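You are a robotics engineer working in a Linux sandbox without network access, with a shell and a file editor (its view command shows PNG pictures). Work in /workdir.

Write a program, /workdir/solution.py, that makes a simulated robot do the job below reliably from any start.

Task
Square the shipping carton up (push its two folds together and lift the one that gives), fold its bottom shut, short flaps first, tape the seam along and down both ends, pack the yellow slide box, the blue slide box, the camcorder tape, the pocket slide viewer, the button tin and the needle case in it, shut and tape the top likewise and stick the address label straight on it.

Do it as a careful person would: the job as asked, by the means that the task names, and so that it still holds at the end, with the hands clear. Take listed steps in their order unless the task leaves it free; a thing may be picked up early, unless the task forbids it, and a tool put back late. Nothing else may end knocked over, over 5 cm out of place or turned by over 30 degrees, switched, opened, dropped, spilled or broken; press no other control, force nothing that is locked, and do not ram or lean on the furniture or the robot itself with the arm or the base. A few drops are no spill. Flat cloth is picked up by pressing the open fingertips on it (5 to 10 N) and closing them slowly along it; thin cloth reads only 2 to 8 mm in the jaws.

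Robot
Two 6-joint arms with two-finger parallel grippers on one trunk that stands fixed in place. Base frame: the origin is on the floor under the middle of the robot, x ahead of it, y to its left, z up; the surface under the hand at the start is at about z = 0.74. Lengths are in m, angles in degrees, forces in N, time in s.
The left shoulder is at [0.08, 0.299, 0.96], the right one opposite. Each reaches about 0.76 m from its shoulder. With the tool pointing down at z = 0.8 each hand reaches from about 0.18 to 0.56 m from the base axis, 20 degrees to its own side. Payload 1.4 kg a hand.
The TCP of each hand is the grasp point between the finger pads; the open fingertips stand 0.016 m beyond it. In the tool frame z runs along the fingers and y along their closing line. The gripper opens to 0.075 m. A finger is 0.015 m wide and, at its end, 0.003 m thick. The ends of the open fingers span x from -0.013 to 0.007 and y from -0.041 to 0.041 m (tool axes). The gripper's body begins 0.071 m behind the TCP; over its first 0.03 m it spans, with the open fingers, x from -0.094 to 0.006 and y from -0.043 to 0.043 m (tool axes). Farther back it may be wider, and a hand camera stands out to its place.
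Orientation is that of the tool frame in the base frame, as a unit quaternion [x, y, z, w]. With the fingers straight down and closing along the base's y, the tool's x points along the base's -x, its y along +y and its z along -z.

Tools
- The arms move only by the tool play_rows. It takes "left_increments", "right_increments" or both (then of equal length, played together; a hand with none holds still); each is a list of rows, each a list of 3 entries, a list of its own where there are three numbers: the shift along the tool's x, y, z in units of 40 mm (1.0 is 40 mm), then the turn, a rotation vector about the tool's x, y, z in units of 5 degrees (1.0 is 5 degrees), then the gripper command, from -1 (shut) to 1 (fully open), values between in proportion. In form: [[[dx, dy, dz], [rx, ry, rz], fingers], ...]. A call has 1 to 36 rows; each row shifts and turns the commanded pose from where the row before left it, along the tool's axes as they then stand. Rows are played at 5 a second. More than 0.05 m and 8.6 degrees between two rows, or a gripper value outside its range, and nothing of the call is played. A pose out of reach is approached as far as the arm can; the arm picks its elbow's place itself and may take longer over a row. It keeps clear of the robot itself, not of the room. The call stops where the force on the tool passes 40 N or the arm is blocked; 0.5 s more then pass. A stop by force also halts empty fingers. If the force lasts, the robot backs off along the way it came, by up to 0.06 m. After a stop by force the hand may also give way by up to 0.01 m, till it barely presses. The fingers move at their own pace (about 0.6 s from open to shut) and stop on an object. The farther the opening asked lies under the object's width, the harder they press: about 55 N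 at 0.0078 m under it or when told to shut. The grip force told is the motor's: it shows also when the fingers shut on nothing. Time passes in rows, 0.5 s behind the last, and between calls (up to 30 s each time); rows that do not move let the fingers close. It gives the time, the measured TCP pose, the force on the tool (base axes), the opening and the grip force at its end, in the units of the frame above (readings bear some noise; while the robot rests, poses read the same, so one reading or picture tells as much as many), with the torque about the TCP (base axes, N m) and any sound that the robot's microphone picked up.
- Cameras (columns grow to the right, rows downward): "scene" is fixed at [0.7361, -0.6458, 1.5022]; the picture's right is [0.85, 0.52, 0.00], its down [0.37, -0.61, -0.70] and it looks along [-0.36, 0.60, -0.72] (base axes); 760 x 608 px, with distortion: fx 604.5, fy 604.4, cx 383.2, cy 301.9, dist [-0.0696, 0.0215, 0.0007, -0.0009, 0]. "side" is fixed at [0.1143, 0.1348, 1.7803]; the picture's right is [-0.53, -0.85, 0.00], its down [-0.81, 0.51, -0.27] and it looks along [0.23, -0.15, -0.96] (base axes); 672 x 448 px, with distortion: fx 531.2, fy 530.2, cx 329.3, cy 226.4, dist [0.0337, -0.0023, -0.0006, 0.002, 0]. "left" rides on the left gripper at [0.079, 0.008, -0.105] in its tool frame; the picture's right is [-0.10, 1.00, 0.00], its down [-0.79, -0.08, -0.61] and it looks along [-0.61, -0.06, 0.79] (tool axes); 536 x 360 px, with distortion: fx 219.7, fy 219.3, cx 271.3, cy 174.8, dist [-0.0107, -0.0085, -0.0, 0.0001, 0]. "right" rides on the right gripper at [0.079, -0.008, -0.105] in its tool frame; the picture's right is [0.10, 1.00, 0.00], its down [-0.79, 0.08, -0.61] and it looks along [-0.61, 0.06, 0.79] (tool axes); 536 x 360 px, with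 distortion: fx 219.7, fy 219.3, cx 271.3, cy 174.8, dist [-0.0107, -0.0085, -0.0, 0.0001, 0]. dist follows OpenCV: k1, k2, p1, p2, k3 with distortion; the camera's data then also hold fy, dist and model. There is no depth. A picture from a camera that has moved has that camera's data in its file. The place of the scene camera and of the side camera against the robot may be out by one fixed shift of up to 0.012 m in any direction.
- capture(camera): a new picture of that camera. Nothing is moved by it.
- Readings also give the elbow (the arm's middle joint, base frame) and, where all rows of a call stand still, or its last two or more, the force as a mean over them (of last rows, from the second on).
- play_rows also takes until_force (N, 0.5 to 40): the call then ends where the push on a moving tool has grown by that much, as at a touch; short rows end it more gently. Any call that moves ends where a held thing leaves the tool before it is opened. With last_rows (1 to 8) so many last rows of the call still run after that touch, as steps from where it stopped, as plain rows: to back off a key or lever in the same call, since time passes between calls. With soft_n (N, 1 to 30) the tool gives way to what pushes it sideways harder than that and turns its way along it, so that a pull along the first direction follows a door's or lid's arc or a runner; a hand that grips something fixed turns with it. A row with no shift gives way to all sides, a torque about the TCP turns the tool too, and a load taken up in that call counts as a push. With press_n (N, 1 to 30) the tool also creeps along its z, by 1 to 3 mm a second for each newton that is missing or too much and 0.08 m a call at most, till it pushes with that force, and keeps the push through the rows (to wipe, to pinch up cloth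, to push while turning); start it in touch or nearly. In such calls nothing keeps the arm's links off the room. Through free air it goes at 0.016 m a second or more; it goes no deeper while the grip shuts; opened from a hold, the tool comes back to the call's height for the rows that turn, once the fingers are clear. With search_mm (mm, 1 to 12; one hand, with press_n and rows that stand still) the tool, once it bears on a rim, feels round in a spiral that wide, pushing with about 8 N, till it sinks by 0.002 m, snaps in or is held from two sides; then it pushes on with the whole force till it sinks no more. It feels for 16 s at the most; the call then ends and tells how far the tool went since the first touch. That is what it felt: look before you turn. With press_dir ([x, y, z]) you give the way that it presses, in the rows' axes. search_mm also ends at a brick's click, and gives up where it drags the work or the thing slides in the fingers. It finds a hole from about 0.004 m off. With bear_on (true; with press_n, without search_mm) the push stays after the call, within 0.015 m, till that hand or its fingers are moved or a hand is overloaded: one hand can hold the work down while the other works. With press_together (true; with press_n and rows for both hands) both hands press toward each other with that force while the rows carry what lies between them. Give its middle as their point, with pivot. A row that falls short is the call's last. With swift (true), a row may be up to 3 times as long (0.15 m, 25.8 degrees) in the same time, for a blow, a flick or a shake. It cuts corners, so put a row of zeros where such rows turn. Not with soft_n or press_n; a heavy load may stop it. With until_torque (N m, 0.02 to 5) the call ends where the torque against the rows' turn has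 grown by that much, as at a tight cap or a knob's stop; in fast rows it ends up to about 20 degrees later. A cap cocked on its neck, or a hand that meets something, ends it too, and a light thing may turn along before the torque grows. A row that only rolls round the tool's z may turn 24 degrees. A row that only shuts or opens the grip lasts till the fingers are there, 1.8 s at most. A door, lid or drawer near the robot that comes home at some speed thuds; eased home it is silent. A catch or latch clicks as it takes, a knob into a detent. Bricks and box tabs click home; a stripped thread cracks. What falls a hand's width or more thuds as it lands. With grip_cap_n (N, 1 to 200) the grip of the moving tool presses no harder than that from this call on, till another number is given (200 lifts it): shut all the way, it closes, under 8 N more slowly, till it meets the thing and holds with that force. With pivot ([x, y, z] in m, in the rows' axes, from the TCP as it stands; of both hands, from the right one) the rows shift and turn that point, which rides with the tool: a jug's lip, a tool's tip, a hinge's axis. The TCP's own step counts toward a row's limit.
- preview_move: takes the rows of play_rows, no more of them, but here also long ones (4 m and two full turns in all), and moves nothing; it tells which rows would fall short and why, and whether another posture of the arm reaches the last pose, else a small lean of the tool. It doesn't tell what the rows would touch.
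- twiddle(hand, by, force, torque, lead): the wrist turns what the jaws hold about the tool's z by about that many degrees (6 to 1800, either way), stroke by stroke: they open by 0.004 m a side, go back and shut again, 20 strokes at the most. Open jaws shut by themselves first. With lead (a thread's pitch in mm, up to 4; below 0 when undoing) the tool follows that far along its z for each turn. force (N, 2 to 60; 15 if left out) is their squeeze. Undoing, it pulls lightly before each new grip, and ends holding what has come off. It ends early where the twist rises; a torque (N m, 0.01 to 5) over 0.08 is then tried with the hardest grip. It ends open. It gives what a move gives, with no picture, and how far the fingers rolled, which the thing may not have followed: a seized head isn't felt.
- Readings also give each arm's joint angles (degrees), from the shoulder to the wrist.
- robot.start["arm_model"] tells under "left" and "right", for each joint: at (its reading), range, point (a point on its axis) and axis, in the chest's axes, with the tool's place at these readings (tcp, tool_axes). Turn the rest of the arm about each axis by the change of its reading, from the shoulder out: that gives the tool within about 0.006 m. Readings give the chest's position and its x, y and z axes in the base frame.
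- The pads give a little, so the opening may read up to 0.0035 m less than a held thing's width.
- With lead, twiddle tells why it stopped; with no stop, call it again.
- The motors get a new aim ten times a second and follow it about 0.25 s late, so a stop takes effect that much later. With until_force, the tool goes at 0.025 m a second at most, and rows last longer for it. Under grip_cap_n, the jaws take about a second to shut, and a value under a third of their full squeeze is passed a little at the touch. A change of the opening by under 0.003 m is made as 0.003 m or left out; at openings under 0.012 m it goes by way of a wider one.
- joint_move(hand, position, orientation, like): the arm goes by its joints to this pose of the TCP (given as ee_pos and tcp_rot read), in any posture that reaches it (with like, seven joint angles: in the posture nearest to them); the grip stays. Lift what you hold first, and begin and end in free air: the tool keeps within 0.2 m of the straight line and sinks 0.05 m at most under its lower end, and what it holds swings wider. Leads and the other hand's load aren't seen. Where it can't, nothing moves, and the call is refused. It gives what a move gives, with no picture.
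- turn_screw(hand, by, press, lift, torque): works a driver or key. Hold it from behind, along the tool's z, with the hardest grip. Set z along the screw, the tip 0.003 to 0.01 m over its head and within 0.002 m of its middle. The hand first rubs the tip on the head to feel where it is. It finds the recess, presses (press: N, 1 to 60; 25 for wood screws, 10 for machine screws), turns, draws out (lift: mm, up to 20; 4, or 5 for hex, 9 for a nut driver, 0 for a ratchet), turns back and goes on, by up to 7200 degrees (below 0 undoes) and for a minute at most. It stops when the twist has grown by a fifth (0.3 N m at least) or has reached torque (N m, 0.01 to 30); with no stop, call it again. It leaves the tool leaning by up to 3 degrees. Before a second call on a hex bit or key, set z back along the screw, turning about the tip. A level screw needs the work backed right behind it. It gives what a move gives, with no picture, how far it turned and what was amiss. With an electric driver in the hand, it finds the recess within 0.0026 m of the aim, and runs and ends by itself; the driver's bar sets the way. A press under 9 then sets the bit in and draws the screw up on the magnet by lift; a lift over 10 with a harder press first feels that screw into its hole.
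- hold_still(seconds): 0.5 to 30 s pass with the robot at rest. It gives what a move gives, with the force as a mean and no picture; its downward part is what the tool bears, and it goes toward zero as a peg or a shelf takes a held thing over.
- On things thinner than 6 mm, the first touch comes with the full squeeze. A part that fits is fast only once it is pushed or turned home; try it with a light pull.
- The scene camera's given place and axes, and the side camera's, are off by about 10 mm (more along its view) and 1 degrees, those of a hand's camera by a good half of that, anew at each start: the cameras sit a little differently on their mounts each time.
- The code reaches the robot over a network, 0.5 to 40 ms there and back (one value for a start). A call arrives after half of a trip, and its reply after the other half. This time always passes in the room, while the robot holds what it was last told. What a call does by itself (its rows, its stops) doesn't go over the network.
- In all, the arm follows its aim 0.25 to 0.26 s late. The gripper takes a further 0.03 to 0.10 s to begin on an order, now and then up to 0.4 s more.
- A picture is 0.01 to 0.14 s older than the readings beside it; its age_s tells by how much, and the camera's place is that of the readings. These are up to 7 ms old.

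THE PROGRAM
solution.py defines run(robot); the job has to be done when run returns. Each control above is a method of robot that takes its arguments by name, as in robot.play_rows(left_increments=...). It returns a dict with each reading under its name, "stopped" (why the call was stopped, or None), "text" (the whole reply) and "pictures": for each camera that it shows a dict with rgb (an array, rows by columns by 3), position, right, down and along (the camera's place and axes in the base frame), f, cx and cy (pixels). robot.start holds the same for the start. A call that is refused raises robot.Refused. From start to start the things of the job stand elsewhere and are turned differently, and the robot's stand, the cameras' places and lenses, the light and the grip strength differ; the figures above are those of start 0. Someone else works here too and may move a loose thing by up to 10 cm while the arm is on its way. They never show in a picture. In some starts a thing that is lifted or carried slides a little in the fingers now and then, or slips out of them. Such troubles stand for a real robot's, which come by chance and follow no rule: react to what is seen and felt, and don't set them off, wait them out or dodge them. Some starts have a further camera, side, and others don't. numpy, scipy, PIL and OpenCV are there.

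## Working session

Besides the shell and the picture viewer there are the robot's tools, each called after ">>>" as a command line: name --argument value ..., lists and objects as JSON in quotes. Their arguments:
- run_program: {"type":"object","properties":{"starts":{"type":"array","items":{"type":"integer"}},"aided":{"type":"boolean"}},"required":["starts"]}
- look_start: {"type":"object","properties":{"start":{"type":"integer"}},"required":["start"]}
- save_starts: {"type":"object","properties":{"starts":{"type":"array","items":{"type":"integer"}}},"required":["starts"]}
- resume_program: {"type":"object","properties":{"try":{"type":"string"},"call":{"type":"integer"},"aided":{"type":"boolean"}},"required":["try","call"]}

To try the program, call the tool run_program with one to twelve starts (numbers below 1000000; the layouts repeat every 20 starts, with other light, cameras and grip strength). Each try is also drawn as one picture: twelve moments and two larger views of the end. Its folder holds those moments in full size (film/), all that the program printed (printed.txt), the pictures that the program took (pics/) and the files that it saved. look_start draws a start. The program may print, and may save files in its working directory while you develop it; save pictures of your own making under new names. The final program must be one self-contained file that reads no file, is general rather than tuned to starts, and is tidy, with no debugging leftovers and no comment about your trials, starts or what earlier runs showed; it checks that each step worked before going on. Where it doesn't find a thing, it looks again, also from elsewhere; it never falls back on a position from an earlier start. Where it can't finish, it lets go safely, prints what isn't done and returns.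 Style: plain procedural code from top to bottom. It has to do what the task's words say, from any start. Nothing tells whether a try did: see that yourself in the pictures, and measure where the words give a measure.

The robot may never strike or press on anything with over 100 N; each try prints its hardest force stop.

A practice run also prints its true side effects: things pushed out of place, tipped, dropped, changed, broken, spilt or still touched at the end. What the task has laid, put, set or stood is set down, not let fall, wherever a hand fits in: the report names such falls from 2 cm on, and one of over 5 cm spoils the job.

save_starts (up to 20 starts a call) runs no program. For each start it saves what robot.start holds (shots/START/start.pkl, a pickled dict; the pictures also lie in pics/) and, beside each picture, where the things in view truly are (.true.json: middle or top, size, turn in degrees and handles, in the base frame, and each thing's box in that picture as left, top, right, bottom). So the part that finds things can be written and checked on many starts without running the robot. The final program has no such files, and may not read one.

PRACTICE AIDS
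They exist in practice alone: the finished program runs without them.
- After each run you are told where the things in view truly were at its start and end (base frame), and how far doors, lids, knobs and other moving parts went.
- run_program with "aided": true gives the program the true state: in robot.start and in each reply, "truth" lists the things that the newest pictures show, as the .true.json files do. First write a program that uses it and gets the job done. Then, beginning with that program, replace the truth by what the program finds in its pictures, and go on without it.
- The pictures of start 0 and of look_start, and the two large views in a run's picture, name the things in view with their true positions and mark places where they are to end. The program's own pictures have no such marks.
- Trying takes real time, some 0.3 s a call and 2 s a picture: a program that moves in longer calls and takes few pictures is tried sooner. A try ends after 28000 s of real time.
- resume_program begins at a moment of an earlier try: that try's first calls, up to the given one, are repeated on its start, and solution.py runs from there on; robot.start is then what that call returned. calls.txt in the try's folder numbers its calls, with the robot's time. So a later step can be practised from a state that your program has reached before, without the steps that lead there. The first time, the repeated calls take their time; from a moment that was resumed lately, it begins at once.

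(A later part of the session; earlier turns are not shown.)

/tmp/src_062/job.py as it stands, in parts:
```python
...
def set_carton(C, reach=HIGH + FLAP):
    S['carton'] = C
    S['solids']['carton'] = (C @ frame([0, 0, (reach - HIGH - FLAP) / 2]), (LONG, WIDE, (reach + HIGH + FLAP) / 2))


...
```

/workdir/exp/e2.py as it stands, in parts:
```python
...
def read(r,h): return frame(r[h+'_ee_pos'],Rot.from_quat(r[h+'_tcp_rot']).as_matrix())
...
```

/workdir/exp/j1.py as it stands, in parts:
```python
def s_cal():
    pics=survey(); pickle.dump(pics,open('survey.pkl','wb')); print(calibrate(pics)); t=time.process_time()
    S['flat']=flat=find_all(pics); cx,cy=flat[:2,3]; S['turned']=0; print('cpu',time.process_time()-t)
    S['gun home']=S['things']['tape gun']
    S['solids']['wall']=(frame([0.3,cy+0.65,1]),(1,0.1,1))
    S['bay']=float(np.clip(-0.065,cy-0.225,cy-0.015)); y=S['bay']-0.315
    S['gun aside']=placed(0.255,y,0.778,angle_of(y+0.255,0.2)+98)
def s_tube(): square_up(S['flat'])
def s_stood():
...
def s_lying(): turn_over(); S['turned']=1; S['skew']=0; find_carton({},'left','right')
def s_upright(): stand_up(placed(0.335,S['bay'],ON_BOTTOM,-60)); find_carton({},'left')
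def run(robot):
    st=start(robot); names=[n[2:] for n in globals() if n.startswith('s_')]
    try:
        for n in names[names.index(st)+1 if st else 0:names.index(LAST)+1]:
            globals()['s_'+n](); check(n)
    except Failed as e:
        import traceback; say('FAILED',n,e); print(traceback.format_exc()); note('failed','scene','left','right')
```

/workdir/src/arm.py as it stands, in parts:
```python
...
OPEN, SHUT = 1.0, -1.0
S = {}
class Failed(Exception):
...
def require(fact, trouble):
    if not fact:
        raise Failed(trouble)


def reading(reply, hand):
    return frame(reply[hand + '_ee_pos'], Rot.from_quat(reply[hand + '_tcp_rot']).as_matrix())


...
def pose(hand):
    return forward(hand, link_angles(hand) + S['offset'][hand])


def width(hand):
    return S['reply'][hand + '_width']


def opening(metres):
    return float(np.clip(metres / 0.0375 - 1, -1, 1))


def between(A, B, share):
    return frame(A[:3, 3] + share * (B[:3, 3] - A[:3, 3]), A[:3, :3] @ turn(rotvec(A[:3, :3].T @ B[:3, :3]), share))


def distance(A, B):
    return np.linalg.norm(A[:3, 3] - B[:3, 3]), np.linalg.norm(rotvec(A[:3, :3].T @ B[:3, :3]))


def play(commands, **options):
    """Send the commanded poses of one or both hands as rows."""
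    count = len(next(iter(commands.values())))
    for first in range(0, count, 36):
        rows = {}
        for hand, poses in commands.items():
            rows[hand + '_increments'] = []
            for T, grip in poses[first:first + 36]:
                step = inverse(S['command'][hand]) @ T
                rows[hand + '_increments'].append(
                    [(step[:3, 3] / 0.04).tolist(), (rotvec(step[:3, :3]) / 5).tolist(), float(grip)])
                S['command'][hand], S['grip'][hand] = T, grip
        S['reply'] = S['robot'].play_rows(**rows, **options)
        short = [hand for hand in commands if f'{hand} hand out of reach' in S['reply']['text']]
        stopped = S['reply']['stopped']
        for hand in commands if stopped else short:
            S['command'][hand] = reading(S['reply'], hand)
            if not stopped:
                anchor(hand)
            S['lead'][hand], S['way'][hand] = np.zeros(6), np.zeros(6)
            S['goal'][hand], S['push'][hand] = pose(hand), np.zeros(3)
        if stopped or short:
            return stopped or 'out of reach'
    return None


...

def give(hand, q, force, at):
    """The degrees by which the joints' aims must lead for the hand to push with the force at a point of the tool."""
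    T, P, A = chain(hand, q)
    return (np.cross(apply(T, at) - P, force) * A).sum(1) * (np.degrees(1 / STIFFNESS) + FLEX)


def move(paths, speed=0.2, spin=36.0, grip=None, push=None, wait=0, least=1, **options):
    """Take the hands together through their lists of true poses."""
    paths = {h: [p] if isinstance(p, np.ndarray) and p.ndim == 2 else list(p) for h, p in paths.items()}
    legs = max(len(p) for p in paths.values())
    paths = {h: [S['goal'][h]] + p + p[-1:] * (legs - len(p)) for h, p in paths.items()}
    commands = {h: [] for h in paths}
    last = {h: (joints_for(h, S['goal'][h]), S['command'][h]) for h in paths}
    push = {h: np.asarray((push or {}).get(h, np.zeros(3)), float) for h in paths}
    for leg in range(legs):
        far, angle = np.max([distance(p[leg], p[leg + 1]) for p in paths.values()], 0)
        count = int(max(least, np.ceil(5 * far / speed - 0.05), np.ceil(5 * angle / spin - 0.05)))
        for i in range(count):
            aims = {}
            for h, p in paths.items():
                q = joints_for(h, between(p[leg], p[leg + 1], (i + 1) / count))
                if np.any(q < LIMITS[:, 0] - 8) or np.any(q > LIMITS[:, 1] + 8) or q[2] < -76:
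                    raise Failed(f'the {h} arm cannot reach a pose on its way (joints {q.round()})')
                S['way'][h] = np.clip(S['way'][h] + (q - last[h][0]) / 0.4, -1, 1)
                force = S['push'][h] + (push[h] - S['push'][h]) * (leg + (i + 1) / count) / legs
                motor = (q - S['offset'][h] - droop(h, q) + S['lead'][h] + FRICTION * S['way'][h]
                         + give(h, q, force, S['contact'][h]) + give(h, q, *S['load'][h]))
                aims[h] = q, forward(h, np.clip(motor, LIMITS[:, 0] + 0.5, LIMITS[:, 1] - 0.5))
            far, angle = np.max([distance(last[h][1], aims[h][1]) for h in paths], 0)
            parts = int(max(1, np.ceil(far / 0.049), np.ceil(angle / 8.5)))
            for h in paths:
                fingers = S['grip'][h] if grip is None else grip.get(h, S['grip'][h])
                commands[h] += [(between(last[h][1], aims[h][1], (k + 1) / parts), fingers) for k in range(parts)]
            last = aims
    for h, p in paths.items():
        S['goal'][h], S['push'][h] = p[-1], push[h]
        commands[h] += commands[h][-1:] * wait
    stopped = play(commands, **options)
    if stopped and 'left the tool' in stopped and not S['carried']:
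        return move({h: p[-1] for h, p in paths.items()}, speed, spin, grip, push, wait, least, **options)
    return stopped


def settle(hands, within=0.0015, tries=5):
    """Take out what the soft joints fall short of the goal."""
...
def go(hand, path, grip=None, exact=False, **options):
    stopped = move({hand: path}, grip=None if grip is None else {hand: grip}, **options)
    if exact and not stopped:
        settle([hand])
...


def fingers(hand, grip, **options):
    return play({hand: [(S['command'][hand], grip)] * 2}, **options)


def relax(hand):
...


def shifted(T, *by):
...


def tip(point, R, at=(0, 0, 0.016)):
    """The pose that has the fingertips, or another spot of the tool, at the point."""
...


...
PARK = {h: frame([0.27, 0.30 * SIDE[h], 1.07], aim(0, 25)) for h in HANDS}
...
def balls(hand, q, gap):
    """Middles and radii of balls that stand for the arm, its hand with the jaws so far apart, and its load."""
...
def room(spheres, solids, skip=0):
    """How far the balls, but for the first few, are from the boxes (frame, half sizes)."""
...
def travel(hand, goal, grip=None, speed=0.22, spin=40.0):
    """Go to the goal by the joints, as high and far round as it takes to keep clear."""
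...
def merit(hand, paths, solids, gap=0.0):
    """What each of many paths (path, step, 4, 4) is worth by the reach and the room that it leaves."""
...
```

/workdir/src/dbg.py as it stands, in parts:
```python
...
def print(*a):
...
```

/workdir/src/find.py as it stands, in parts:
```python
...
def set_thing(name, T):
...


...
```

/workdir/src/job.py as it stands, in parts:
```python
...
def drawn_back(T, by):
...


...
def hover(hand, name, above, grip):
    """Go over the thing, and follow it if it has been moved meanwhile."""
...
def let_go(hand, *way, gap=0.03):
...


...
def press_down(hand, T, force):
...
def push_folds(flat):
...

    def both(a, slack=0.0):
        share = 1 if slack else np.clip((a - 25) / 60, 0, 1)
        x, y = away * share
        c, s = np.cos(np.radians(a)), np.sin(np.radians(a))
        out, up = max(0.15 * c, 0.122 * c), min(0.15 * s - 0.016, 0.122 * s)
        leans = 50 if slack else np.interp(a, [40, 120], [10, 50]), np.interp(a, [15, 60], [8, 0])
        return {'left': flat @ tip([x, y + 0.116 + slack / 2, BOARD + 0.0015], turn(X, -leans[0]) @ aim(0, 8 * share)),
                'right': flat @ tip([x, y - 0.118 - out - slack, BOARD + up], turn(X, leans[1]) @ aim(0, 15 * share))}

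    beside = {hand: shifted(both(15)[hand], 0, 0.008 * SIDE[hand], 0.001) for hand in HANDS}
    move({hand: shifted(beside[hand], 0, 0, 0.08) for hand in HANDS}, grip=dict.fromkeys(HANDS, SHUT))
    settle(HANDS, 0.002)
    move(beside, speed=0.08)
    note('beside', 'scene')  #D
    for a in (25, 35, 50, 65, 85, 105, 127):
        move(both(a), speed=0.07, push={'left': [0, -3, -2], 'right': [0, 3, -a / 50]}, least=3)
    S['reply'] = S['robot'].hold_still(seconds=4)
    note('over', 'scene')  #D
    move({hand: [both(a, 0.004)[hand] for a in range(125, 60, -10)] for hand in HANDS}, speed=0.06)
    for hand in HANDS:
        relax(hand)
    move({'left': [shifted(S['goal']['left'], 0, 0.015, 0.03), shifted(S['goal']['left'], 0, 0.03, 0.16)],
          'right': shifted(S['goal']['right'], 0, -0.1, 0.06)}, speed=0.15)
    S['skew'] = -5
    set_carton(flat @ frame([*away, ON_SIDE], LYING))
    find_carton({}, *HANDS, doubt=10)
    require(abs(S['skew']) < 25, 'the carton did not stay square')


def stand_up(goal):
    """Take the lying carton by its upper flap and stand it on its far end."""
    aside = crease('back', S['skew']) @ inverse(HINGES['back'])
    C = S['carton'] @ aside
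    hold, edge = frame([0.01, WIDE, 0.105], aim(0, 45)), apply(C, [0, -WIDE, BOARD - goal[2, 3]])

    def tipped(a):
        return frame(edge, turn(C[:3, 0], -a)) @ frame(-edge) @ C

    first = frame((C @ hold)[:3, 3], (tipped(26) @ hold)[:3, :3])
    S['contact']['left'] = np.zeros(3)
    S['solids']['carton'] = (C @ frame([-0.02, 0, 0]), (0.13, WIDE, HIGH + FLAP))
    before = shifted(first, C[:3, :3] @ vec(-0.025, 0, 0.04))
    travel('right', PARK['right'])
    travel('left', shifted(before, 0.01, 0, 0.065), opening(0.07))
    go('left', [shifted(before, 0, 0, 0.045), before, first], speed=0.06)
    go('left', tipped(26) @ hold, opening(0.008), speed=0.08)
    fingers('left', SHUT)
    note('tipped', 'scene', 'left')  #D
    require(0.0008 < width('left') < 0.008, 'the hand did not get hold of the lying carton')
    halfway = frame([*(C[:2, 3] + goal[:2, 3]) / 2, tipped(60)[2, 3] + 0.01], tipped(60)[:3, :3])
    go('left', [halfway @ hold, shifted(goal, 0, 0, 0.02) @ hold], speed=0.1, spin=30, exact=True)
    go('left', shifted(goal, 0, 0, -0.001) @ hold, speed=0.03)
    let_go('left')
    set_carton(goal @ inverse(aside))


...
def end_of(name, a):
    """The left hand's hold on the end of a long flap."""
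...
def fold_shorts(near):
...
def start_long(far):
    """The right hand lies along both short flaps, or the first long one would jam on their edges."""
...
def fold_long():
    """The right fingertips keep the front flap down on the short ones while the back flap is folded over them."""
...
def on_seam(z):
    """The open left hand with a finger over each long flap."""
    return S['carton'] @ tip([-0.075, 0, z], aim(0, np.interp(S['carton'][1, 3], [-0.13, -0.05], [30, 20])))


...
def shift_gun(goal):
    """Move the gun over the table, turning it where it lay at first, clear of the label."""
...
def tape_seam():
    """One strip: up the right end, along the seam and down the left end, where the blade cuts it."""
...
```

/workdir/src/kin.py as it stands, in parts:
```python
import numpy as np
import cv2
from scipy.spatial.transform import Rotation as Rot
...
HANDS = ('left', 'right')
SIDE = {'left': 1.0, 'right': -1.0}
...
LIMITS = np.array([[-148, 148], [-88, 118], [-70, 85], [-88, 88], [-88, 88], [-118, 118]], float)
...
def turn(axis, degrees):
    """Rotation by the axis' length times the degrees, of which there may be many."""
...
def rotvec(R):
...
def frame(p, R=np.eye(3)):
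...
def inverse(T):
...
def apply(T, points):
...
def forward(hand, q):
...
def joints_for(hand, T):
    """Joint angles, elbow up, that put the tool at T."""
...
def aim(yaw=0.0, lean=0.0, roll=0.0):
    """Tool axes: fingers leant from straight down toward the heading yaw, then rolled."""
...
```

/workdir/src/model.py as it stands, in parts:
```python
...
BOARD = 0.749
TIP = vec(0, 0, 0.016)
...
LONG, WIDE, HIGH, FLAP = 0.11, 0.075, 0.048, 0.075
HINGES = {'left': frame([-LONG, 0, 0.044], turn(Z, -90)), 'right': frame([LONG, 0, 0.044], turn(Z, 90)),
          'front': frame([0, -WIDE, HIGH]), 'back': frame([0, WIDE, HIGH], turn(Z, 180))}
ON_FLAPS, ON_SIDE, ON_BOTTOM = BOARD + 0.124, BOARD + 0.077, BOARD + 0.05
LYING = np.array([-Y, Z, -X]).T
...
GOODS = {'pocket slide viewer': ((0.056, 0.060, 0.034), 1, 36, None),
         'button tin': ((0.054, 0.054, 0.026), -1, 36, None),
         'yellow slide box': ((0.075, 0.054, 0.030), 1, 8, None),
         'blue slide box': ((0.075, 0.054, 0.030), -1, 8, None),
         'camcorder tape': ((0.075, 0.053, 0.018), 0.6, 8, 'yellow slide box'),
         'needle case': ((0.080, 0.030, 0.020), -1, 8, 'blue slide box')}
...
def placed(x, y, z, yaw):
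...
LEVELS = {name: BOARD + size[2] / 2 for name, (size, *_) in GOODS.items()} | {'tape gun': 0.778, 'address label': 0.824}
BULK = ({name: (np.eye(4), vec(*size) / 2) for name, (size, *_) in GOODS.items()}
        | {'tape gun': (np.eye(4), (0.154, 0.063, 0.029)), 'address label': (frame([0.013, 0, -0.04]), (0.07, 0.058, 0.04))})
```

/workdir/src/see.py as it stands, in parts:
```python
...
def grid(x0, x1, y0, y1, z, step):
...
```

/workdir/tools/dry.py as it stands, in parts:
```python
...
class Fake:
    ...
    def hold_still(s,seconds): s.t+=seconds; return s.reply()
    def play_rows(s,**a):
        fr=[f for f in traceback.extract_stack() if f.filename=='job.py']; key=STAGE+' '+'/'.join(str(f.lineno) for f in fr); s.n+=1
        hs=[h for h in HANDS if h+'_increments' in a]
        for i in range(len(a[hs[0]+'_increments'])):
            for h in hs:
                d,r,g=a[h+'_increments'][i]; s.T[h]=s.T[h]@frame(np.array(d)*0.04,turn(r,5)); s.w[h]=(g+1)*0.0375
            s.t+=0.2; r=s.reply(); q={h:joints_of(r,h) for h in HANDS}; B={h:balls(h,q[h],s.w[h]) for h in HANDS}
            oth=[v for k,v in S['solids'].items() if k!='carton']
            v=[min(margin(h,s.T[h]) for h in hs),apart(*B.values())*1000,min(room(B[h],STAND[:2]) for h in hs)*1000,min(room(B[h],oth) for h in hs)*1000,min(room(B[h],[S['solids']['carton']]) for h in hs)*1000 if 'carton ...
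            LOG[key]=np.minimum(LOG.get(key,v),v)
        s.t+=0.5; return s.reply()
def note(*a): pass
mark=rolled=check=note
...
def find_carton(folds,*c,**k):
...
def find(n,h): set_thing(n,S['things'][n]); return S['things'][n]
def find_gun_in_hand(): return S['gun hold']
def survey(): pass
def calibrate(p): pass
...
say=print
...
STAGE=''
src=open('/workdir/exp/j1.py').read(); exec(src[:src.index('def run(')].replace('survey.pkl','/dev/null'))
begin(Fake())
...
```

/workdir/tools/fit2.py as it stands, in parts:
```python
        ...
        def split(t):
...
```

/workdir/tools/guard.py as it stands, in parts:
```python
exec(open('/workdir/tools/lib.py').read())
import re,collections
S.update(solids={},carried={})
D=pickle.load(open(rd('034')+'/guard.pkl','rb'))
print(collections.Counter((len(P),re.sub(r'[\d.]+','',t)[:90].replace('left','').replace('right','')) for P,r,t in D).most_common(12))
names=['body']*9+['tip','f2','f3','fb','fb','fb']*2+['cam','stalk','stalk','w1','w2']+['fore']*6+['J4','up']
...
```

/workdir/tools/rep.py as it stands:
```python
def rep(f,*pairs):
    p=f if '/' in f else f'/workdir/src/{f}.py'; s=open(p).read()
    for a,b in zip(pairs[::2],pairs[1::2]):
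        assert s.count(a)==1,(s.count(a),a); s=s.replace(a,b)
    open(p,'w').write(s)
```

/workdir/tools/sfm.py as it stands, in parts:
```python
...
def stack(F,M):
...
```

```bash
cd /workdir
cat > /tmp/e.py <<'E'
exec(open('/workdir/tools/rep.py').read())
s=open('/workdir/src/arm.py').read()
old=s[s.index('def play('):s.index('def give(')]
new='''def play(steps, **options):
    """Send steps of commanded poses and grips as rows, and carry on past those that fall short."""
    hands = list(steps[0])
    while steps:
        rows, last = [], {h: (S['command'][h], None) for h in hands}
        for step in steps:
            far, angle = np.max([distance(last[h][0], step[h][0]) for h in hands], 0)
            parts = int(max(far / 0.049, angle / 8.5)) + 1
            rows += [{h: (between(last[h][0], step[h][0], (k + 1) / parts), step[h][1]) for h in hands} for k in range(parts)]
            last = step
        increments = {h + '_increments': [] for h in hands}
        for h in hands:
            for A, (B, grip) in zip([S['command'][h]] + [row[h][0] for row in rows], [row[h] for row in rows[:36]]):
                by = inverse(A) @ B
                increments[h + '_increments'].append([(by[:3, 3] / 0.04).tolist(), (rotvec(by[:3, :3]) / 5).tolist(), grip])
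        S['reply'] = S['robot'].play_rows(**increments, **options)
        short = dict(re.findall(r'(left|right) hand out of reach\\D*(\\d+)', S['reply']['text']))
        played, stopped = min(map(int, short.values()), default=36), S['reply']['stopped']
        steps = rows[played:]
        for h in hands:
            S['command'][h], S['grip'][h] = rows[:played][-1][h]
            if stopped:
                S['command'][h], S['lead'][h], S['way'][h] = reading(S['reply'], h), np.zeros(6), np.zeros(6)
                S['goal'][h], S['push'][h] = pose(h), np.zeros(3)
            elif h in short:
                anchor(h)
        if stopped:
            return stopped
    return None


def anchor(hand):
    """Make the measured pose the commanded one."""
    T = reading(S['reply'], hand)
    near = distance(S['command'][hand], T)[0] < 0.1
    S['command'][hand] = T
    try:
        S['reply'] = S['robot'].joint_move(hand=hand, position=T[:3, 3].tolist(), like=S['reply'][hand + '_joint angles'],
                                           orientation=Rot.from_matrix(T[:3, :3]).as_quat().tolist())
    except S['robot'].Refused:
        near = False
    require(near, f'the {hand} arm is at the end of its reach')


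'''
rep('arm',old,new,
"""    commands = {h: [] for h in paths}
    last = {h: (joints_for(h, S['goal'][h]), S['command'][h]) for h in paths}
""","""    steps, last = [], {h: joints_for(h, S['goal'][h]) for h in paths}
""",
"            aims = {}\n","            steps.append({})\n",
"(q - last[h][0]) / 0.4","(q - last[h]) / 0.4",
s[s.index("                aims[h] = q, forward("):s.index("    if stopped and 'left the tool'")],
"""                last[h], motor = q, np.clip(motor, LIMITS[:, 0] + 0.5, LIMITS[:, 1] - 0.5)
                steps[-1][h] = forward(h, motor), (grip or {}).get(h, S['grip'][h])
    for h, p in paths.items():
        S['goal'][h], S['push'][h] = p[-1], push[h]
    stopped = play(steps + steps[-1:] * wait, **options)
""",
"play({hand: [(S['command'][hand], grip)] * 2}, **options)","play([{hand: (S['command'][hand], grip)}] * 2, **options)")
rep('kin',"import numpy as np\n","import re\n\nimport numpy as np\n")

s=open('/workdir/src/job.py').read()
old=s[s.index("    def both(a, slack=0.0):"):s.index("def stand_up(")]
new='''    def both(a, slack=0.0):
        share = 1 if S['skew'] > -60 else np.clip((a - 35) / 55, 0, 1)
        x, y = away * share
        c, s = np.cos(np.radians(a)), np.sin(np.radians(a))
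        out, up = max(0.15 * c, 0.128 * c), min(0.15 * s - 0.016, 0.128 * s)
        low, lean = np.interp(a, [25, 50], [0.002, 0.005]), 54 if S['skew'] > -60 else np.interp(a, [40, 120], [10, 54])
        return {'left': flat @ tip([x, y + 0.116 + slack / 2, BOARD + low], turn(X, -lean) @ aim(0, 8 * share)),
                'right': flat @ tip([x, y - 0.118 - out - slack, BOARD + up],
                                    turn(X, np.interp(a, [15, 60], [8, 0])) @ aim(0, 15 * share))}

    beside = {hand: shifted(both(15)[hand], 0, 0.008 * SIDE[hand], 0.001) for hand in HANDS}
    move({hand: shifted(beside[hand], 0, 0, 0.08) for hand in HANDS}, grip=dict.fromkeys(HANDS, SHUT))
    settle(HANDS, 0.002)
    move(beside, speed=0.08)
    note('beside', 'scene')  #D
    set_carton(flat @ frame([*away, ON_SIDE], LYING))
    for angles, seconds in (((25, 35, 50, 65, 85, 105, 131), 10), ((65, 85, 105, 134), 20), ((65, 85, 105, 137), 30)):
        for a in angles:
            move(both(a), speed=0.07, push={'left': [0, -3.5, -2 * (a < 40)], 'right': [0, 3.5, -a / 50]}, least=3)
        S['reply'] = S['robot'].hold_still(seconds=seconds)
        note('over', 'scene')  #D
        S['skew'] = -5
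        move({hand: [both(a, 0.004)[hand] for a in range(125, 50, -10)] for hand in HANDS}, speed=0.06)
        find_carton({}, 'right', doubt=10)
        if S['skew'] > -8:
            break
    move({'left': [shifted(S['goal']['left'], 0, 0.015, 0.03), shifted(S['goal']['left'], 0, 0.04, 0.16)],
          'right': shifted(S['goal']['right'], 0, -0.08, 0.07)}, speed=0.15)
    find_carton({}, *HANDS)
    require(abs(S['skew']) < 18, 'the carton did not stay square')


'''
rep('job',old,new)
open('/workdir/src/job.py','a').write('''

# ---------------------------------------------------------------- packing

def corners(name):
    return BULK[name][1] * [(x, y, z) for x in (-1, 1) for y in (-1, 1) for z in (-1, 1)]


def lower(hand, T, by):
    """Go down to the pose from so far above it, and tell whether nothing was met on the way."""
    for z in np.linspace(by, 0, int(by / 0.011) + 2)[1:]:
        if go(hand, shifted(T, 0, 0, z), speed=0.05) or pose(hand)[2, 3] > T[2, 3] + z + 0.007:
            return z < 0.001
    return True


def best_hold(name, G):
    """The left hand's hold on a thing that leaves most reach and room, and suits its place in the carton."""
    size, _, lean, _ = GOODS[name]
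    step = {'button tin': 15, 'pocket slide viewer': 90}.get(name, 180)
    point = [0.022 if step == 180 else 0.006, 0, 0.004 - size[2] / 2]
    ways = [(yaw, more, side) for yaw in range(0, 360, step) for more in (-20, -10, 0, 10, 20) for side in (-14, -7, 0, 7, 14)]
    holds = np.array([placed(0, 0, 0.0006 * abs(side), yaw) @ tip(point, turn(X, side) @ aim(0, lean + more))
                      for yaw, more, side in ways])
    paths = np.stack([shifted(G, 0, 0, z) @ holds for z in (0, 0.025, 0.06)], 1)
    others = [solid for other, solid in S['solids'].items() if other != name]
    return holds[np.argmax(merit('left', paths, others, size[1] + 0.018) - np.square(ways) @ [0, 0.003, 0.004])]


def pick(name):
    size = GOODS[name][0]
    S['contact']['left'] = TIP
    for _ in range(4):
        G = hover('left', name, lambda G: shifted(G @ best_hold(name, G), 0, 0, 0.06), opening(size[1] + 0.024))
        hold = best_hold(name, G)
        go('left', shifted(G @ hold, 0, 0, size[2] + 0.006), speed=0.08, exact=True)
        if lower('left', G @ hold, size[2] + 0.006):
            fingers('left', SHUT, grip_cap_n=25)
            note('pick', 'left')  #D
            if size[1] - 0.009 < width('left') < size[1] + 0.005:
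                hold = inverse(G) @ pose('left')
                S['carried']['left'] = np.c_[apply(inverse(hold), 0.7 * corners(name)), np.full(8, 0.014)]
                go('left', shifted(S['goal']['left'], 0, 0, 0.05), speed=0.1)
                return hold
        let_go('left', shifted(S['goal']['left'], 0, 0, 0.05), gap=0.075)
    raise Failed(f'the hand did not get hold of the {name}')


def release(*way):
    del S['carried']['left']
    fingers('left', opening(width('left') + 0.009), grip_cap_n=200)
    relax('left')
    go('left', way, speed=0.1)


def holding():
    return width('left') > 0.012


def clear_bench(flat):
    """Set goods that lie close to the carton's left fold farther off."""
    for name in GOODS:
        x, y, _ = apply(inverse(flat) @ S['things'][name], corners(name)).T
        if y.min() > (0.15 if x.min() < 0.03 and x.max() > -0.03 else 0.125):
            continue
        hold, G = pick(name), S['things'][name]
        spots = frame(apply(flat, grid(-0.09, 0.17, 0.19, 0.325, G[2, 3] + 0.002, 0.01).reshape(-1, 3)), G[:3, :3])
        others = list(S['solids'].values())
        free = room(balls('left', joints_for('left', spots @ hold), width('left') + 0.02), others)
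        T = spots[np.argmax(merit('left', spots[:, None] @ hold, others) + 30 * free)] @ hold
        go('left', shifted(T, 0, 0, 0.045), speed=0.12, exact=True)
        lower('left', T, 0.045)
        release(shifted(T, 0, 0, 0.07))
        find(name, 'left')


def stow(name, hold):
    """Lower the thing between the upright flaps onto its place, the hand leaning clear of the long walls."""
    _, row, lean, below = GOODS[name]

    def inside(z, lean, share):
        x = np.interp(lean, [5, 20, 36], [0.012, 0.035, 0.06])
        return frame([x, 0.032 * row * share, z], turn(X, 14 * row * share) @ aim(0, lean))

    floor = 0.011 - HIGH + (GOODS[below][0][2] if below else 0)
    depth = floor - apply(inside(0, lean, 1) @ inverse(hold), corners(name))[:, 2].min()
    way = [inside(0.165, max(lean, 22), 0.3), inside(0.1, max(lean, 16), 0.7), inside(max(0.035, depth + 0.02), lean, 1)]
    travel('left', S['carton'] @ way[0])
    if not holding():
        release(S['carton'] @ way[0])
        return False
    find_carton({}, 'left')
    way = [S['carton'] @ T for T in way]
    go('left', way, speed=0.1, exact=True)
    T = S['carton'] @ inside(depth, lean, 1)
    lower('left', T, way[-1][2, 3] - T[2, 3])
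    note('stow', 'left', 'scene')  #D
    release(*way[::-1])
    return True


def pack():
    for name in GOODS:
        for _ in range(3):
            if stow(name, pick(name)) or np.all(abs(apply(inverse(S['carton']), find(name, 'left')[:3, 3])) < (LONG, WIDE, 1)):
                break
        else:
            raise Failed(f'the {name} keeps slipping out of the hand')
        S['solids'].pop(name, None)
        mark(name.split()[0])  #D


# ---------------------------------------------------------------- labelling

def label_pinch(x, z, tilt, slant=-42):
    """The right hand with its jaws above and below the label's near end, in the label's axes."""
    return tip([x, -0.006, z], turn(Y, tilt) @ turn(Z, slant) @ aim(0, 90, 90))


def take_label():
    S['contact']['right'] = TIP
    L = hover('right', 'address label', lambda L: L @ label_pinch(-0.07, 0.02, 48), opening(0.04))
    go('right', [L @ label_pinch(-0.066, -0.002, 46), L @ label_pinch(-0.04, -0.002, 45)], speed=0.05, exact=True)
    note('label', 'right', 'scene')  #D
    go('right', L @ label_pinch(-0.038, 0.014, 45), opening(0.01), speed=0.04)
    fingers('right', SHUT)
    note('pinched', 'right', 'scene')  #D
    go('right', [L @ label_pinch(-0.025, 0.06, 48), L @ label_pinch(0.01, 0.13, 48)], speed=0.05)
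    note('peeled', 'right', 'scene')  #D
    set_thing('address label', L)


def stick_label():
    """Lay the hanging label on from its far end, and hold it down while the fingers come off its glue."""
    take_label()
    ahead = placed(0.005, 0, HIGH + 0.003, 180)
    travel('right', S['carton'] @ ahead @ label_pinch(-0.02, 0.12, 40))
    find_carton(dict.fromkeys(HINGES, 90), 'right')
    top = S['carton'] @ ahead
    go('right', top @ label_pinch(-0.018, 0.095, 35), speed=0.06, exact=True)
    note('over', 'right', 'scene')  #D
    go('right', [top @ label_pinch(x, z, 35) for x, z in ((-0.018, 0.068), (-0.03, 0.045), (-0.038, 0.02), (-0.039, 0.012))],
       speed=0.04)
    note('laid', 'right', 'scene')  #D
    S['contact']['left'] = TIP
    thumb = S['carton'] @ tip([-0.015, 0, HIGH + 0.002], aim(0, 35))
    travel('left', shifted(thumb, 0, 0, 0.04), SHUT)
    press_down('left', thumb, 12)
    go('right', top @ label_pinch(-0.04, 0.02, 35), opening(0.012), speed=0.03)
    go('right', [top @ label_pinch(-0.085, 0.02, 35), top @ label_pinch(-0.09, 0.06, 50)], speed=0.04)
    note('out', 'right', 'scene')  #D
    go('right', top @ label_pinch(-0.04, 0.05, 60), SHUT, speed=0.08)
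    press_down('right', top @ label_pinch(-0.04, 0, 60), 8)
    note('pressed', 'scene')  #D
    move({hand: S['goal'][hand] for hand in HANDS}, least=3)
    move({hand: shifted(S['goal'][hand], 0, 0, 0.06) for hand in HANDS}, speed=0.1)
    note('stuck', 'scene', 'left')  #D
''')
rep('/workdir/exp/j1.py',"def s_tube():","def s_clear(): clear_bench(S['flat'])\ndef s_tube():",
"def run(robot):","""def s_packed(): pack()
def s_shorts2(): find_carton({},'left'); fold_shorts(placed(0.34,S['bay'],ON_BOTTOM,-62))
def s_started2(): start_long(placed(0.43,max(S['bay'],-0.05),ON_BOTTOM,-46))
def s_folded2(): fold_long()
def s_taped2(): tape_seam()
def s_label(): stick_label()
def s_home(): travel('left',PARK['left']); shift_gun(S['gun home']); travel('right',PARK['right'])
def run(robot):""")
rep('/workdir/tools/dry.py',"s.w[h]=(g+1)*0.0375","s.w[h]=max((g+1)*0.0375,HELD[0] if h=='left' else 0)",
"LOG={}\n","LOG={}; HELD=[0]\n",
"def survey(): pass","""_pick,_release=pick,release
def pick(n):
    HELD[0]=GOODS[n][0][1]; G=S['things'][n]; H=best_hold(n,G); h=_pick(n)
    if '-p' in sys.argv: say('  ',STAGE,n,G[:2,3].round(2),'lean %.0f side %.0f'%(np.degrees(np.arcsin(-H[2,0]))-GOODS[n][2],np.degrees(np.arcsin(H[2,1]))))
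    return h
def release(*a): HELD[0]=0; _release(*a)
def survey(): pass""")
E
python3 /tmp/e.py && python3 tools/dry.py 14 -p
```

```text
   packed pocket slide viewer [0.23 0.23] lean -0 side -7
   packed button tin [0.27 0.31] lean 0 side 0
   packed yellow slide box [0.53 0.29] lean 0 side 0
   packed blue slide box [0.48 0.38] lean 0 side 0
   packed camcorder tape [0.34 0.23] lean 0 side 0
   packed needle case [0.34 0.37] lean 0 side 0
14 t 683 calls 436 [margin arms stand things carton]
   tube 103/67/43 [ 43 163 170  -3 999]
   tube 103/67/44 [ 46 163 170  -3 999]
   tube 103/76 [ 47 169 170  -8 999]
   tube 103/85 [ 32 123 151  -8 999]
   shorts 241/27 [  4  76 199 163  23]
   started 256 [  4  74 191 204  21]
   taped 386/361 [ 35  15  38 245 999]
   taped 390/361 [ 26  11  30 196 999]
   started2 260/269 [ 17  47   7 208 999]
   started2 264 [ 20  42   5 210 999]
   folded2 285 [  0  99  42 102 999]
   folded2 287/35 [  0  97  53 224 999]
   folded2 287/37 [  0 118  26 237 999]
   folded2 291/27 [  4  87  61 242  -9]
   taped2 386/361 [ 21  15  33 238 999]
   taped2 388/361 [  8  11  16 373 999]
   taped2 390/361 [ 10  10  26 379 999]
```

```bash
cd /workdir && (for i in 0 1 2 3 4 5 6 7 8 9; do python3 tools/dry.py $i -p; done > /tmp/d1.txt 2>&1 &  for i in 10 11 12 13 15 16 17 18 19; do python3 tools/dry.py $i -p; done > /tmp/d2.txt 2>&1; wait); cat /tmp/d1.txt /tmp/d2.txt | grep -E "FAILED|Error|^[0-9]|clear|packed|label|home" | grep -v -E "packed.*lean -?0 side -?[07]$" | cut -c1-150 | sed 's/ \[margin.*//' | paste -sd' ' | sed 's/  */ /g; s/ \([0-9]* t [0-9]* calls\)/ <\1/g' | fold -w 4000
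```

```text
 clear button tin [0.28 0.17] lean 0 side 0 clear yellow slide box [0.48 0.16] lean 0 side 0 clear camcorder tape [0.38 0.16] lean 0 side 0 <0 t 730 calls 483 clear 472 [ 17 341 2 13 999] clear 473/413 [ 13 429 -16 17 999] clear 474/452 [ 13 440 -20 18 999] clear 474/454 [ 17 421 -13 24 999] packed pocket slide viewer [0.22 0.3 ] lean -1 side 14 <1 t 692 calls 436 label 536/524 [ 4 507 61 -3 999] clear yellow slide box [0.48 0.16] lean 0 side 0 <2 t 702 calls 451 label 536/524 [ 5 512 65 2 999] clear pocket slide viewer [0.24 0.27] lean -10 side -7 clear blue slide box [0.45 0.26] lean 0 side 0 packed pocket slide viewer [0.24 0.27] lean -10 side -7 <3 t 725 calls 467 label 536/524 [ 4 515 64 2 999] clear yellow slide box [0.49 0.18] lean 0 side 0 <4 t 712 calls 453 packed 506/435/17 [ 4 139 21 32 32] label 536/524 [ 9 466 65 -2 999] home 347/324 [ 29 537 45 -9 999] clear camcorder tape [0.33 0.34] lean 0 side 0 <5 t 712 calls 452 packed 506/435/17 [ 4 160 25 31 48] label 536/523/17 [ 3 432 86 25 78] label 536/524 [ 3 435 73 0 999] clear yellow slide box [0.42 0.26] lean 0 side 0 <6 t 706 calls 451 packed 506/435/17 [ 4 135 19 32 41] packed 506/438/413 [ 9 507 8 16 999] label 536/524 [ 4 512 63 2 999] clear yellow slide box [0.49 0.28] lean 0 side 0 <7 t 708 calls 452 label 536/524 [ 6 501 66 0 999] FAILED packed the left arm cannot reach a pose on its way (joints [-57. 63. -76. 81. 3. 4.]) [506, 489] <8 t 374 calls 237 clear yellow slide box [0.47 0.22] lean 0 side 0 clear camcorder tape [0.32 0.24] lean 0 side 0 <9 t 716 calls 467 packed 506/435/17 [ 4 140 18 32 38] packed 506/437 [ 16 432 6 30 999] packed 506/438/413 [ 16 434 6 4 999] clear yellow slide box [ 0.5 -0.02] lean 10 side 7 clear blue slide box [0.48 0.12] lean 0 side 0 packed pocket slide viewer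 [0.22 0.27] lean -1 side -14 packed yellow slide box [ 0.5 -0.02] lean 10 side 7 <10 t 720 calls 466 label 536/524 [ 4 522 63 3 999] clear blue slide box [0.55 0.24] lean 0 side 0 clear camcorder tape [0.35 0.24] lean 0 side 0 <11 t 715 calls 467 packed 506/437 [ 19 443 5 40 999] packed 506/438/413 [ 18 449 5 21 999] clear camcorder tape [0.37 0.33] lean 0 side 0 <12 t 715 calls 452 packed 506/435/17 [ 4 147 22 32 49] label 536/524 [ 6 445 65 -2 999] home 347/324 [ 29 535 43 -6 999] clear yellow slide box [0.53 0.18] lean 0 side 0 clear camcorder tape [0.26 0.18] lean 0 side 0 <13 t 710 calls 468 clear 472 [ 28 372 4 32 999] clear 473/413 [ 24 393 3 33 999] clear 474/452 [ 24 404 3 34 999] clear pocket slide viewer [0.26 0.18] lean -0 side 7 clear camcorder tape [0.35 0.16] lean 0 side 0 <15 t 710 calls 468 clear 472 [ 16 380 6 5 999] clear 473/413 [ 11 441 -6 26 999] clear 474/452 [ 11 455 -10 26 999] clear 474/454 [ 14 429 0 32 999] clear yellow slide box [0.5 0.23] lean 0 side 0 clear camcorder tape [0.37 0.3 ] lean 0 side 0 packed pocket slide viewer [0.24 0.3 ] lean -10 side 0 <16 t 724 calls 467 packed 506/435/17 [ 4 132 20 32 50] clear pocket slide viewer [0.24 0.29] lean -10 side 0 clear yellow slide box [0.54 0.29] lean 0 side 0 packed pocket slide viewer [0.24 0.29] lean -10 side 0 <17 t 725 calls 468 clear 472 [ 18 454 1 45 999] clear 473/413 [ 13 467 -11 33 999] clear 474/452 [ 13 480 -15 42 999] clear 474/454 [ 16 454 -15 48 999] label 536/524 [ 4 507 62 -2 999] <18 t 686 calls 436 clear pocket slide viewer [0.25 0.18] lean 0 side 0 clear camcorder tape [0.34 0.15] lean 0 side 0 <19 t 713 calls 468 clear 473/413 [ 11 431 6 32 999] clear 474/452 [ 11 434 2 32 999] clear 474/454 [ 14 428 2 45 999]
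```

```bash
cd /workdir && cat > /tmp/t.py <<'E'
exec(open('/workdir/tools/lib.py').read())
np.set_printoptions(precision=0,suppress=True,linewidth=200)
S['skew']=0; S['solids']={}
for z in (ON_FLAPS,ON_BOTTOM):
  for st in ((0.43,-0.075,-46),(0.43,-0.05,-46),(0.42,-0.04,-46),(0.41,-0.03,-46),(0.42,-0.04,-52),(0.42,-0.04,-40)):
    S['carton']=placed(st[0],st[1],z,st[2]); o=[]
    for n,a,f in (('front',46,5),('front',72,8),('back',0,0),('back',72,8)):
        T=end_of(n,a); q=joints_for('left',T); q=q+give('left',q,-f*Z,np.zeros(3)); m=np.minimum(q-LIMITS[:,0],LIMITS[:,1]-q)
        q2=joints_for('left',drawn_back(T,0.06)); m2=np.minimum(q2-LIMITS[:,0],LIMITS[:,1]-q2)
        o.append('%s%d J%d %.0f/J%d %.0f'%(n,a,m.argmin()+1,m.min(),m2.argmin()+1,m2.min()))
    print(round(z,3),st,*o,sep=' | ')
print(joints_for('left',end_of('front',72)),joints_for('left',end_of('front',0)))
E
python3 /tmp/t.py
```

```text
0.873 | (0.43, -0.075, -46) | front46 J3 33/J3 25 | front72 J4 29/J4 20 | back0 J3 57/J3 53 | back72 J3 37/J5 31
0.873 | (0.43, -0.05, -46) | front46 J3 30/J3 23 | front72 J3 26/J3 19 | back0 J3 54/J3 51 | back72 J3 32/J3 26
0.873 | (0.42, -0.04, -46) | front46 J3 27/J3 21 | front72 J3 23/J3 16 | back0 J3 51/J3 49 | back72 J3 28/J3 23
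0.873 | (0.41, -0.03, -46) | front46 J3 24/J3 19 | front72 J3 20/J3 13 | back0 J3 48/J3 47 | back72 J3 25/J3 20
0.873 | (0.42, -0.04, -52) | front46 J3 30/J3 25 | front72 J3 28/J3 22 | back0 J3 55/J3 53 | back72 J3 25/J3 17
0.873 | (0.42, -0.04, -40) | front46 J3 25/J3 18 | front72 J3 20/J3 11 | back0 J3 48/J3 46 | back72 J3 33/J5 23
0.799 | (0.43, -0.075, -46) | front46 J3 29/J3 18 | front72 J4 10/J4 -4 | back0 J3 46/J3 40 | back72 J4 25/J4 19
0.799 | (0.43, -0.05, -46) | front46 J3 25/J3 16 | front72 J4 8/J4 -5 | back0 J3 44/J3 38 | back72 J4 20/J4 14
0.799 | (0.42, -0.04, -46) | front46 J3 22/J3 13 | front72 J4 5/J4 -7 | back0 J3 40/J3 36 | back72 J4 18/J4 12
0.799 | (0.41, -0.03, -46) | front46 J3 19/J3 10 | front72 J4 3/J4 -10 | back0 J3 37/J3 33 | back72 J4 16/J4 11
0.799 | (0.42, -0.04, -52) | front46 J3 25/J3 18 | front72 J4 10/J4 3 | back0 J3 45/J3 40 | back72 J4 14/J4 3
0.799 | (0.42, -0.04, -40) | front46 J3 20/J3 10 | front72 J4 2/J4 -16 | back0 J3 37/J3 32 | back72 J4 24/J5 23
[-30.  41.  62. -95. -31. -69.] [-61.   6.  55. -37.  20.  -9.]
```

```bash
cd /workdir && cat > /tmp/e.py <<'E'
exec(open('/workdir/tools/rep.py').read())
rep('/workdir/exp/j1.py',"placed(0.43,max(S['bay'],-0.05),ON_BOTTOM,-46)","placed(0.435,-0.05,ON_BOTTOM,-51)",
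"float(np.clip(-0.065,cy-0.225,cy-0.015))","max(-0.065,cy-0.225)",
"placed(0.335,S['bay'],ON_BOTTOM,-60)","placed(0.325,S['bay'],ON_BOTTOM,-58)")
rep('job',"aim(0, np.interp(S['carton'][1, 3], [-0.13, -0.05], [30, 20]))","aim(0, 22)",
"""    for name in GOODS:
        x, y, _ =""","""    border = max(0.125, S['bay'] + 0.14 - flat[1, 3])
    for name in GOODS:
        x, y, _ =""",
"y.min() > (0.15 if x.min() < 0.03 and x.max() > -0.03 else 0.125)","y.min() > max(border, 0.15 * (x.min() < 0.03 and x.max() > -0.03))",
"grid(-0.09, 0.17, 0.19, 0.325, G[2, 3] + 0.002, 0.01).reshape(-1, 3)), G[:3, :3])",
"grid(-0.05, 0.17, border + 0.06, 0.33, LEVELS[name] + 0.002, 0.01).reshape(-1, 3)), G[:3, :3])",
"+ 30 * free)","+ 60 * np.minimum(free, 0.04))")
E
python3 /tmp/e.py; (for i in 8 0; do python3 tools/dry.py $i -p; done > /tmp/d1.txt 2>&1 &  for i in 5 17; do python3 tools/dry.py $i -p; done > /tmp/d2.txt 2>&1; wait); cat /tmp/d1.txt /tmp/d2.txt | grep -v -E "packed.*lean -?0 side -?[07]$|tube 103" | sed 's/ \[margin.*//' | paste -sd' ' | sed 's/  */ /g'; LAST=home python3 tools/mk.py exp/j1.py
```

```text
 clear pocket slide viewer [0.24 0.08] lean 0 side 0 clear yellow slide box [0.52 0.12] lean 0 side 0 clear needle case [0.33 0.08] lean 0 side 0 packed needle case [0.33 0.08] lean -10 side -7 8 t 733 calls 484 shorts 241/27 [ 4 76 199 163 23] shorts 245/27 [ 24 99 99 -21 18] shorts 245/28 [ 25 115 82 -6 999] started 256 [ 4 74 191 204 21] taped 386/361 [ 35 15 38 175 999] taped 390/361 [ 26 11 30 111 999] packed 507/490 [ 9 102 46 44 -4] started2 260/269 [ 17 47 7 97 999] folded2 285 [ 5 99 59 103 999] folded2 287/35 [ 5 97 71 152 999] folded2 287/37 [ 3 115 54 134 999] taped2 386/361 [ 23 13 39 231 999] taped2 388/361 [ 13 -1 23 208 999] taped2 390/361 [ 15 11 33 221 999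] clear button tin [0.28 0.17] lean 0 side 0 clear yellow slide box [0.48 0.16] lean 0 side 0 clear camcorder tape [0.38 0.16] lean 0 side 0 0 t 730 calls 483 tube 106/133 [ 41 166 36 -6 999] shorts 241/27 [ 4 76 199 163 23] started 256 [ 4 74 191 204 21] taped 386/361 [ 35 15 38 201 999] taped 390/361 [ 26 11 30 144 999] started2 260/269 [ 17 47 7 204 999] folded2 285 [ 5 99 59 103 999] folded2 287/35 [ 5 97 71 234 999] folded2 287/37 [ 3 115 54 241 999] taped2 386/361 [ 23 13 39 271 999] taped2 388/361 [ 13 -1 23 315 999] taped2 390/361 [ 15 11 33 328 999] clear camcorder tape [0.33 0.34] lean 0 side 0 5 t 712 calls 452 tube 106/128 [ 42 329 50 -5 999] tube 106/133 [ 32 168 49 -12 999] stood 162 [ 4 296 20 131 999] shorts 237/222 [ 4 61 118 149 999] shorts 241/27 [ 4 78 199 159 23] started 256 [ 4 74 180 199 22] taped 386/361 [ 40 14 33 192 999] taped 390/361 [ 28 11 27 258 999] packed 507/435/17 [ 4 156 25 31 48] started2 260/269 [ 13 47 7 208 999] folded2 285 [ 5 99 59 97 999] folded2 287/35 [ 5 97 71 217 999] folded2 287/37 [ 3 115 54 233 999] taped2 386/361 [ 23 13 39 142 999] taped2 388/361 [ 13 -1 23 284 999] taped2 390/361 [ 15 11 33 272 999] label 537/524/17 [ 3 432 86 25 74] label 537/525 [ 3 435 73 0 999] clear pocket slide viewer [0.24 0.29] lean -10 side 0 clear yellow slide box [0.54 0.29] lean 0 side 0 packed pocket slide viewer [0.24 0.29] lean -10 side 0 17 t 725 calls 468 shorts 241/27 [ 4 76 199 163 23] started 256 [ 4 74 191 204 21] taped 386/361 [ 35 15 38 226 999] taped 390/361 [ 26 11 30 247 999] started2 260/269 [ 17 47 7 208 999] folded2 285 [ 5 99 59 103 999] folded2 287/35 [ 5 97 71 234 999] folded2 287/37 [ 3 115 54 249 999] taped2 386/361 [ 23 13 39 183 999] taped2 388/361 [ 13 -1 23 352 999] taped2 390/361 [ 15 11 33 329 999] label 537/525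 [ 4 507 62 -2 999]
```

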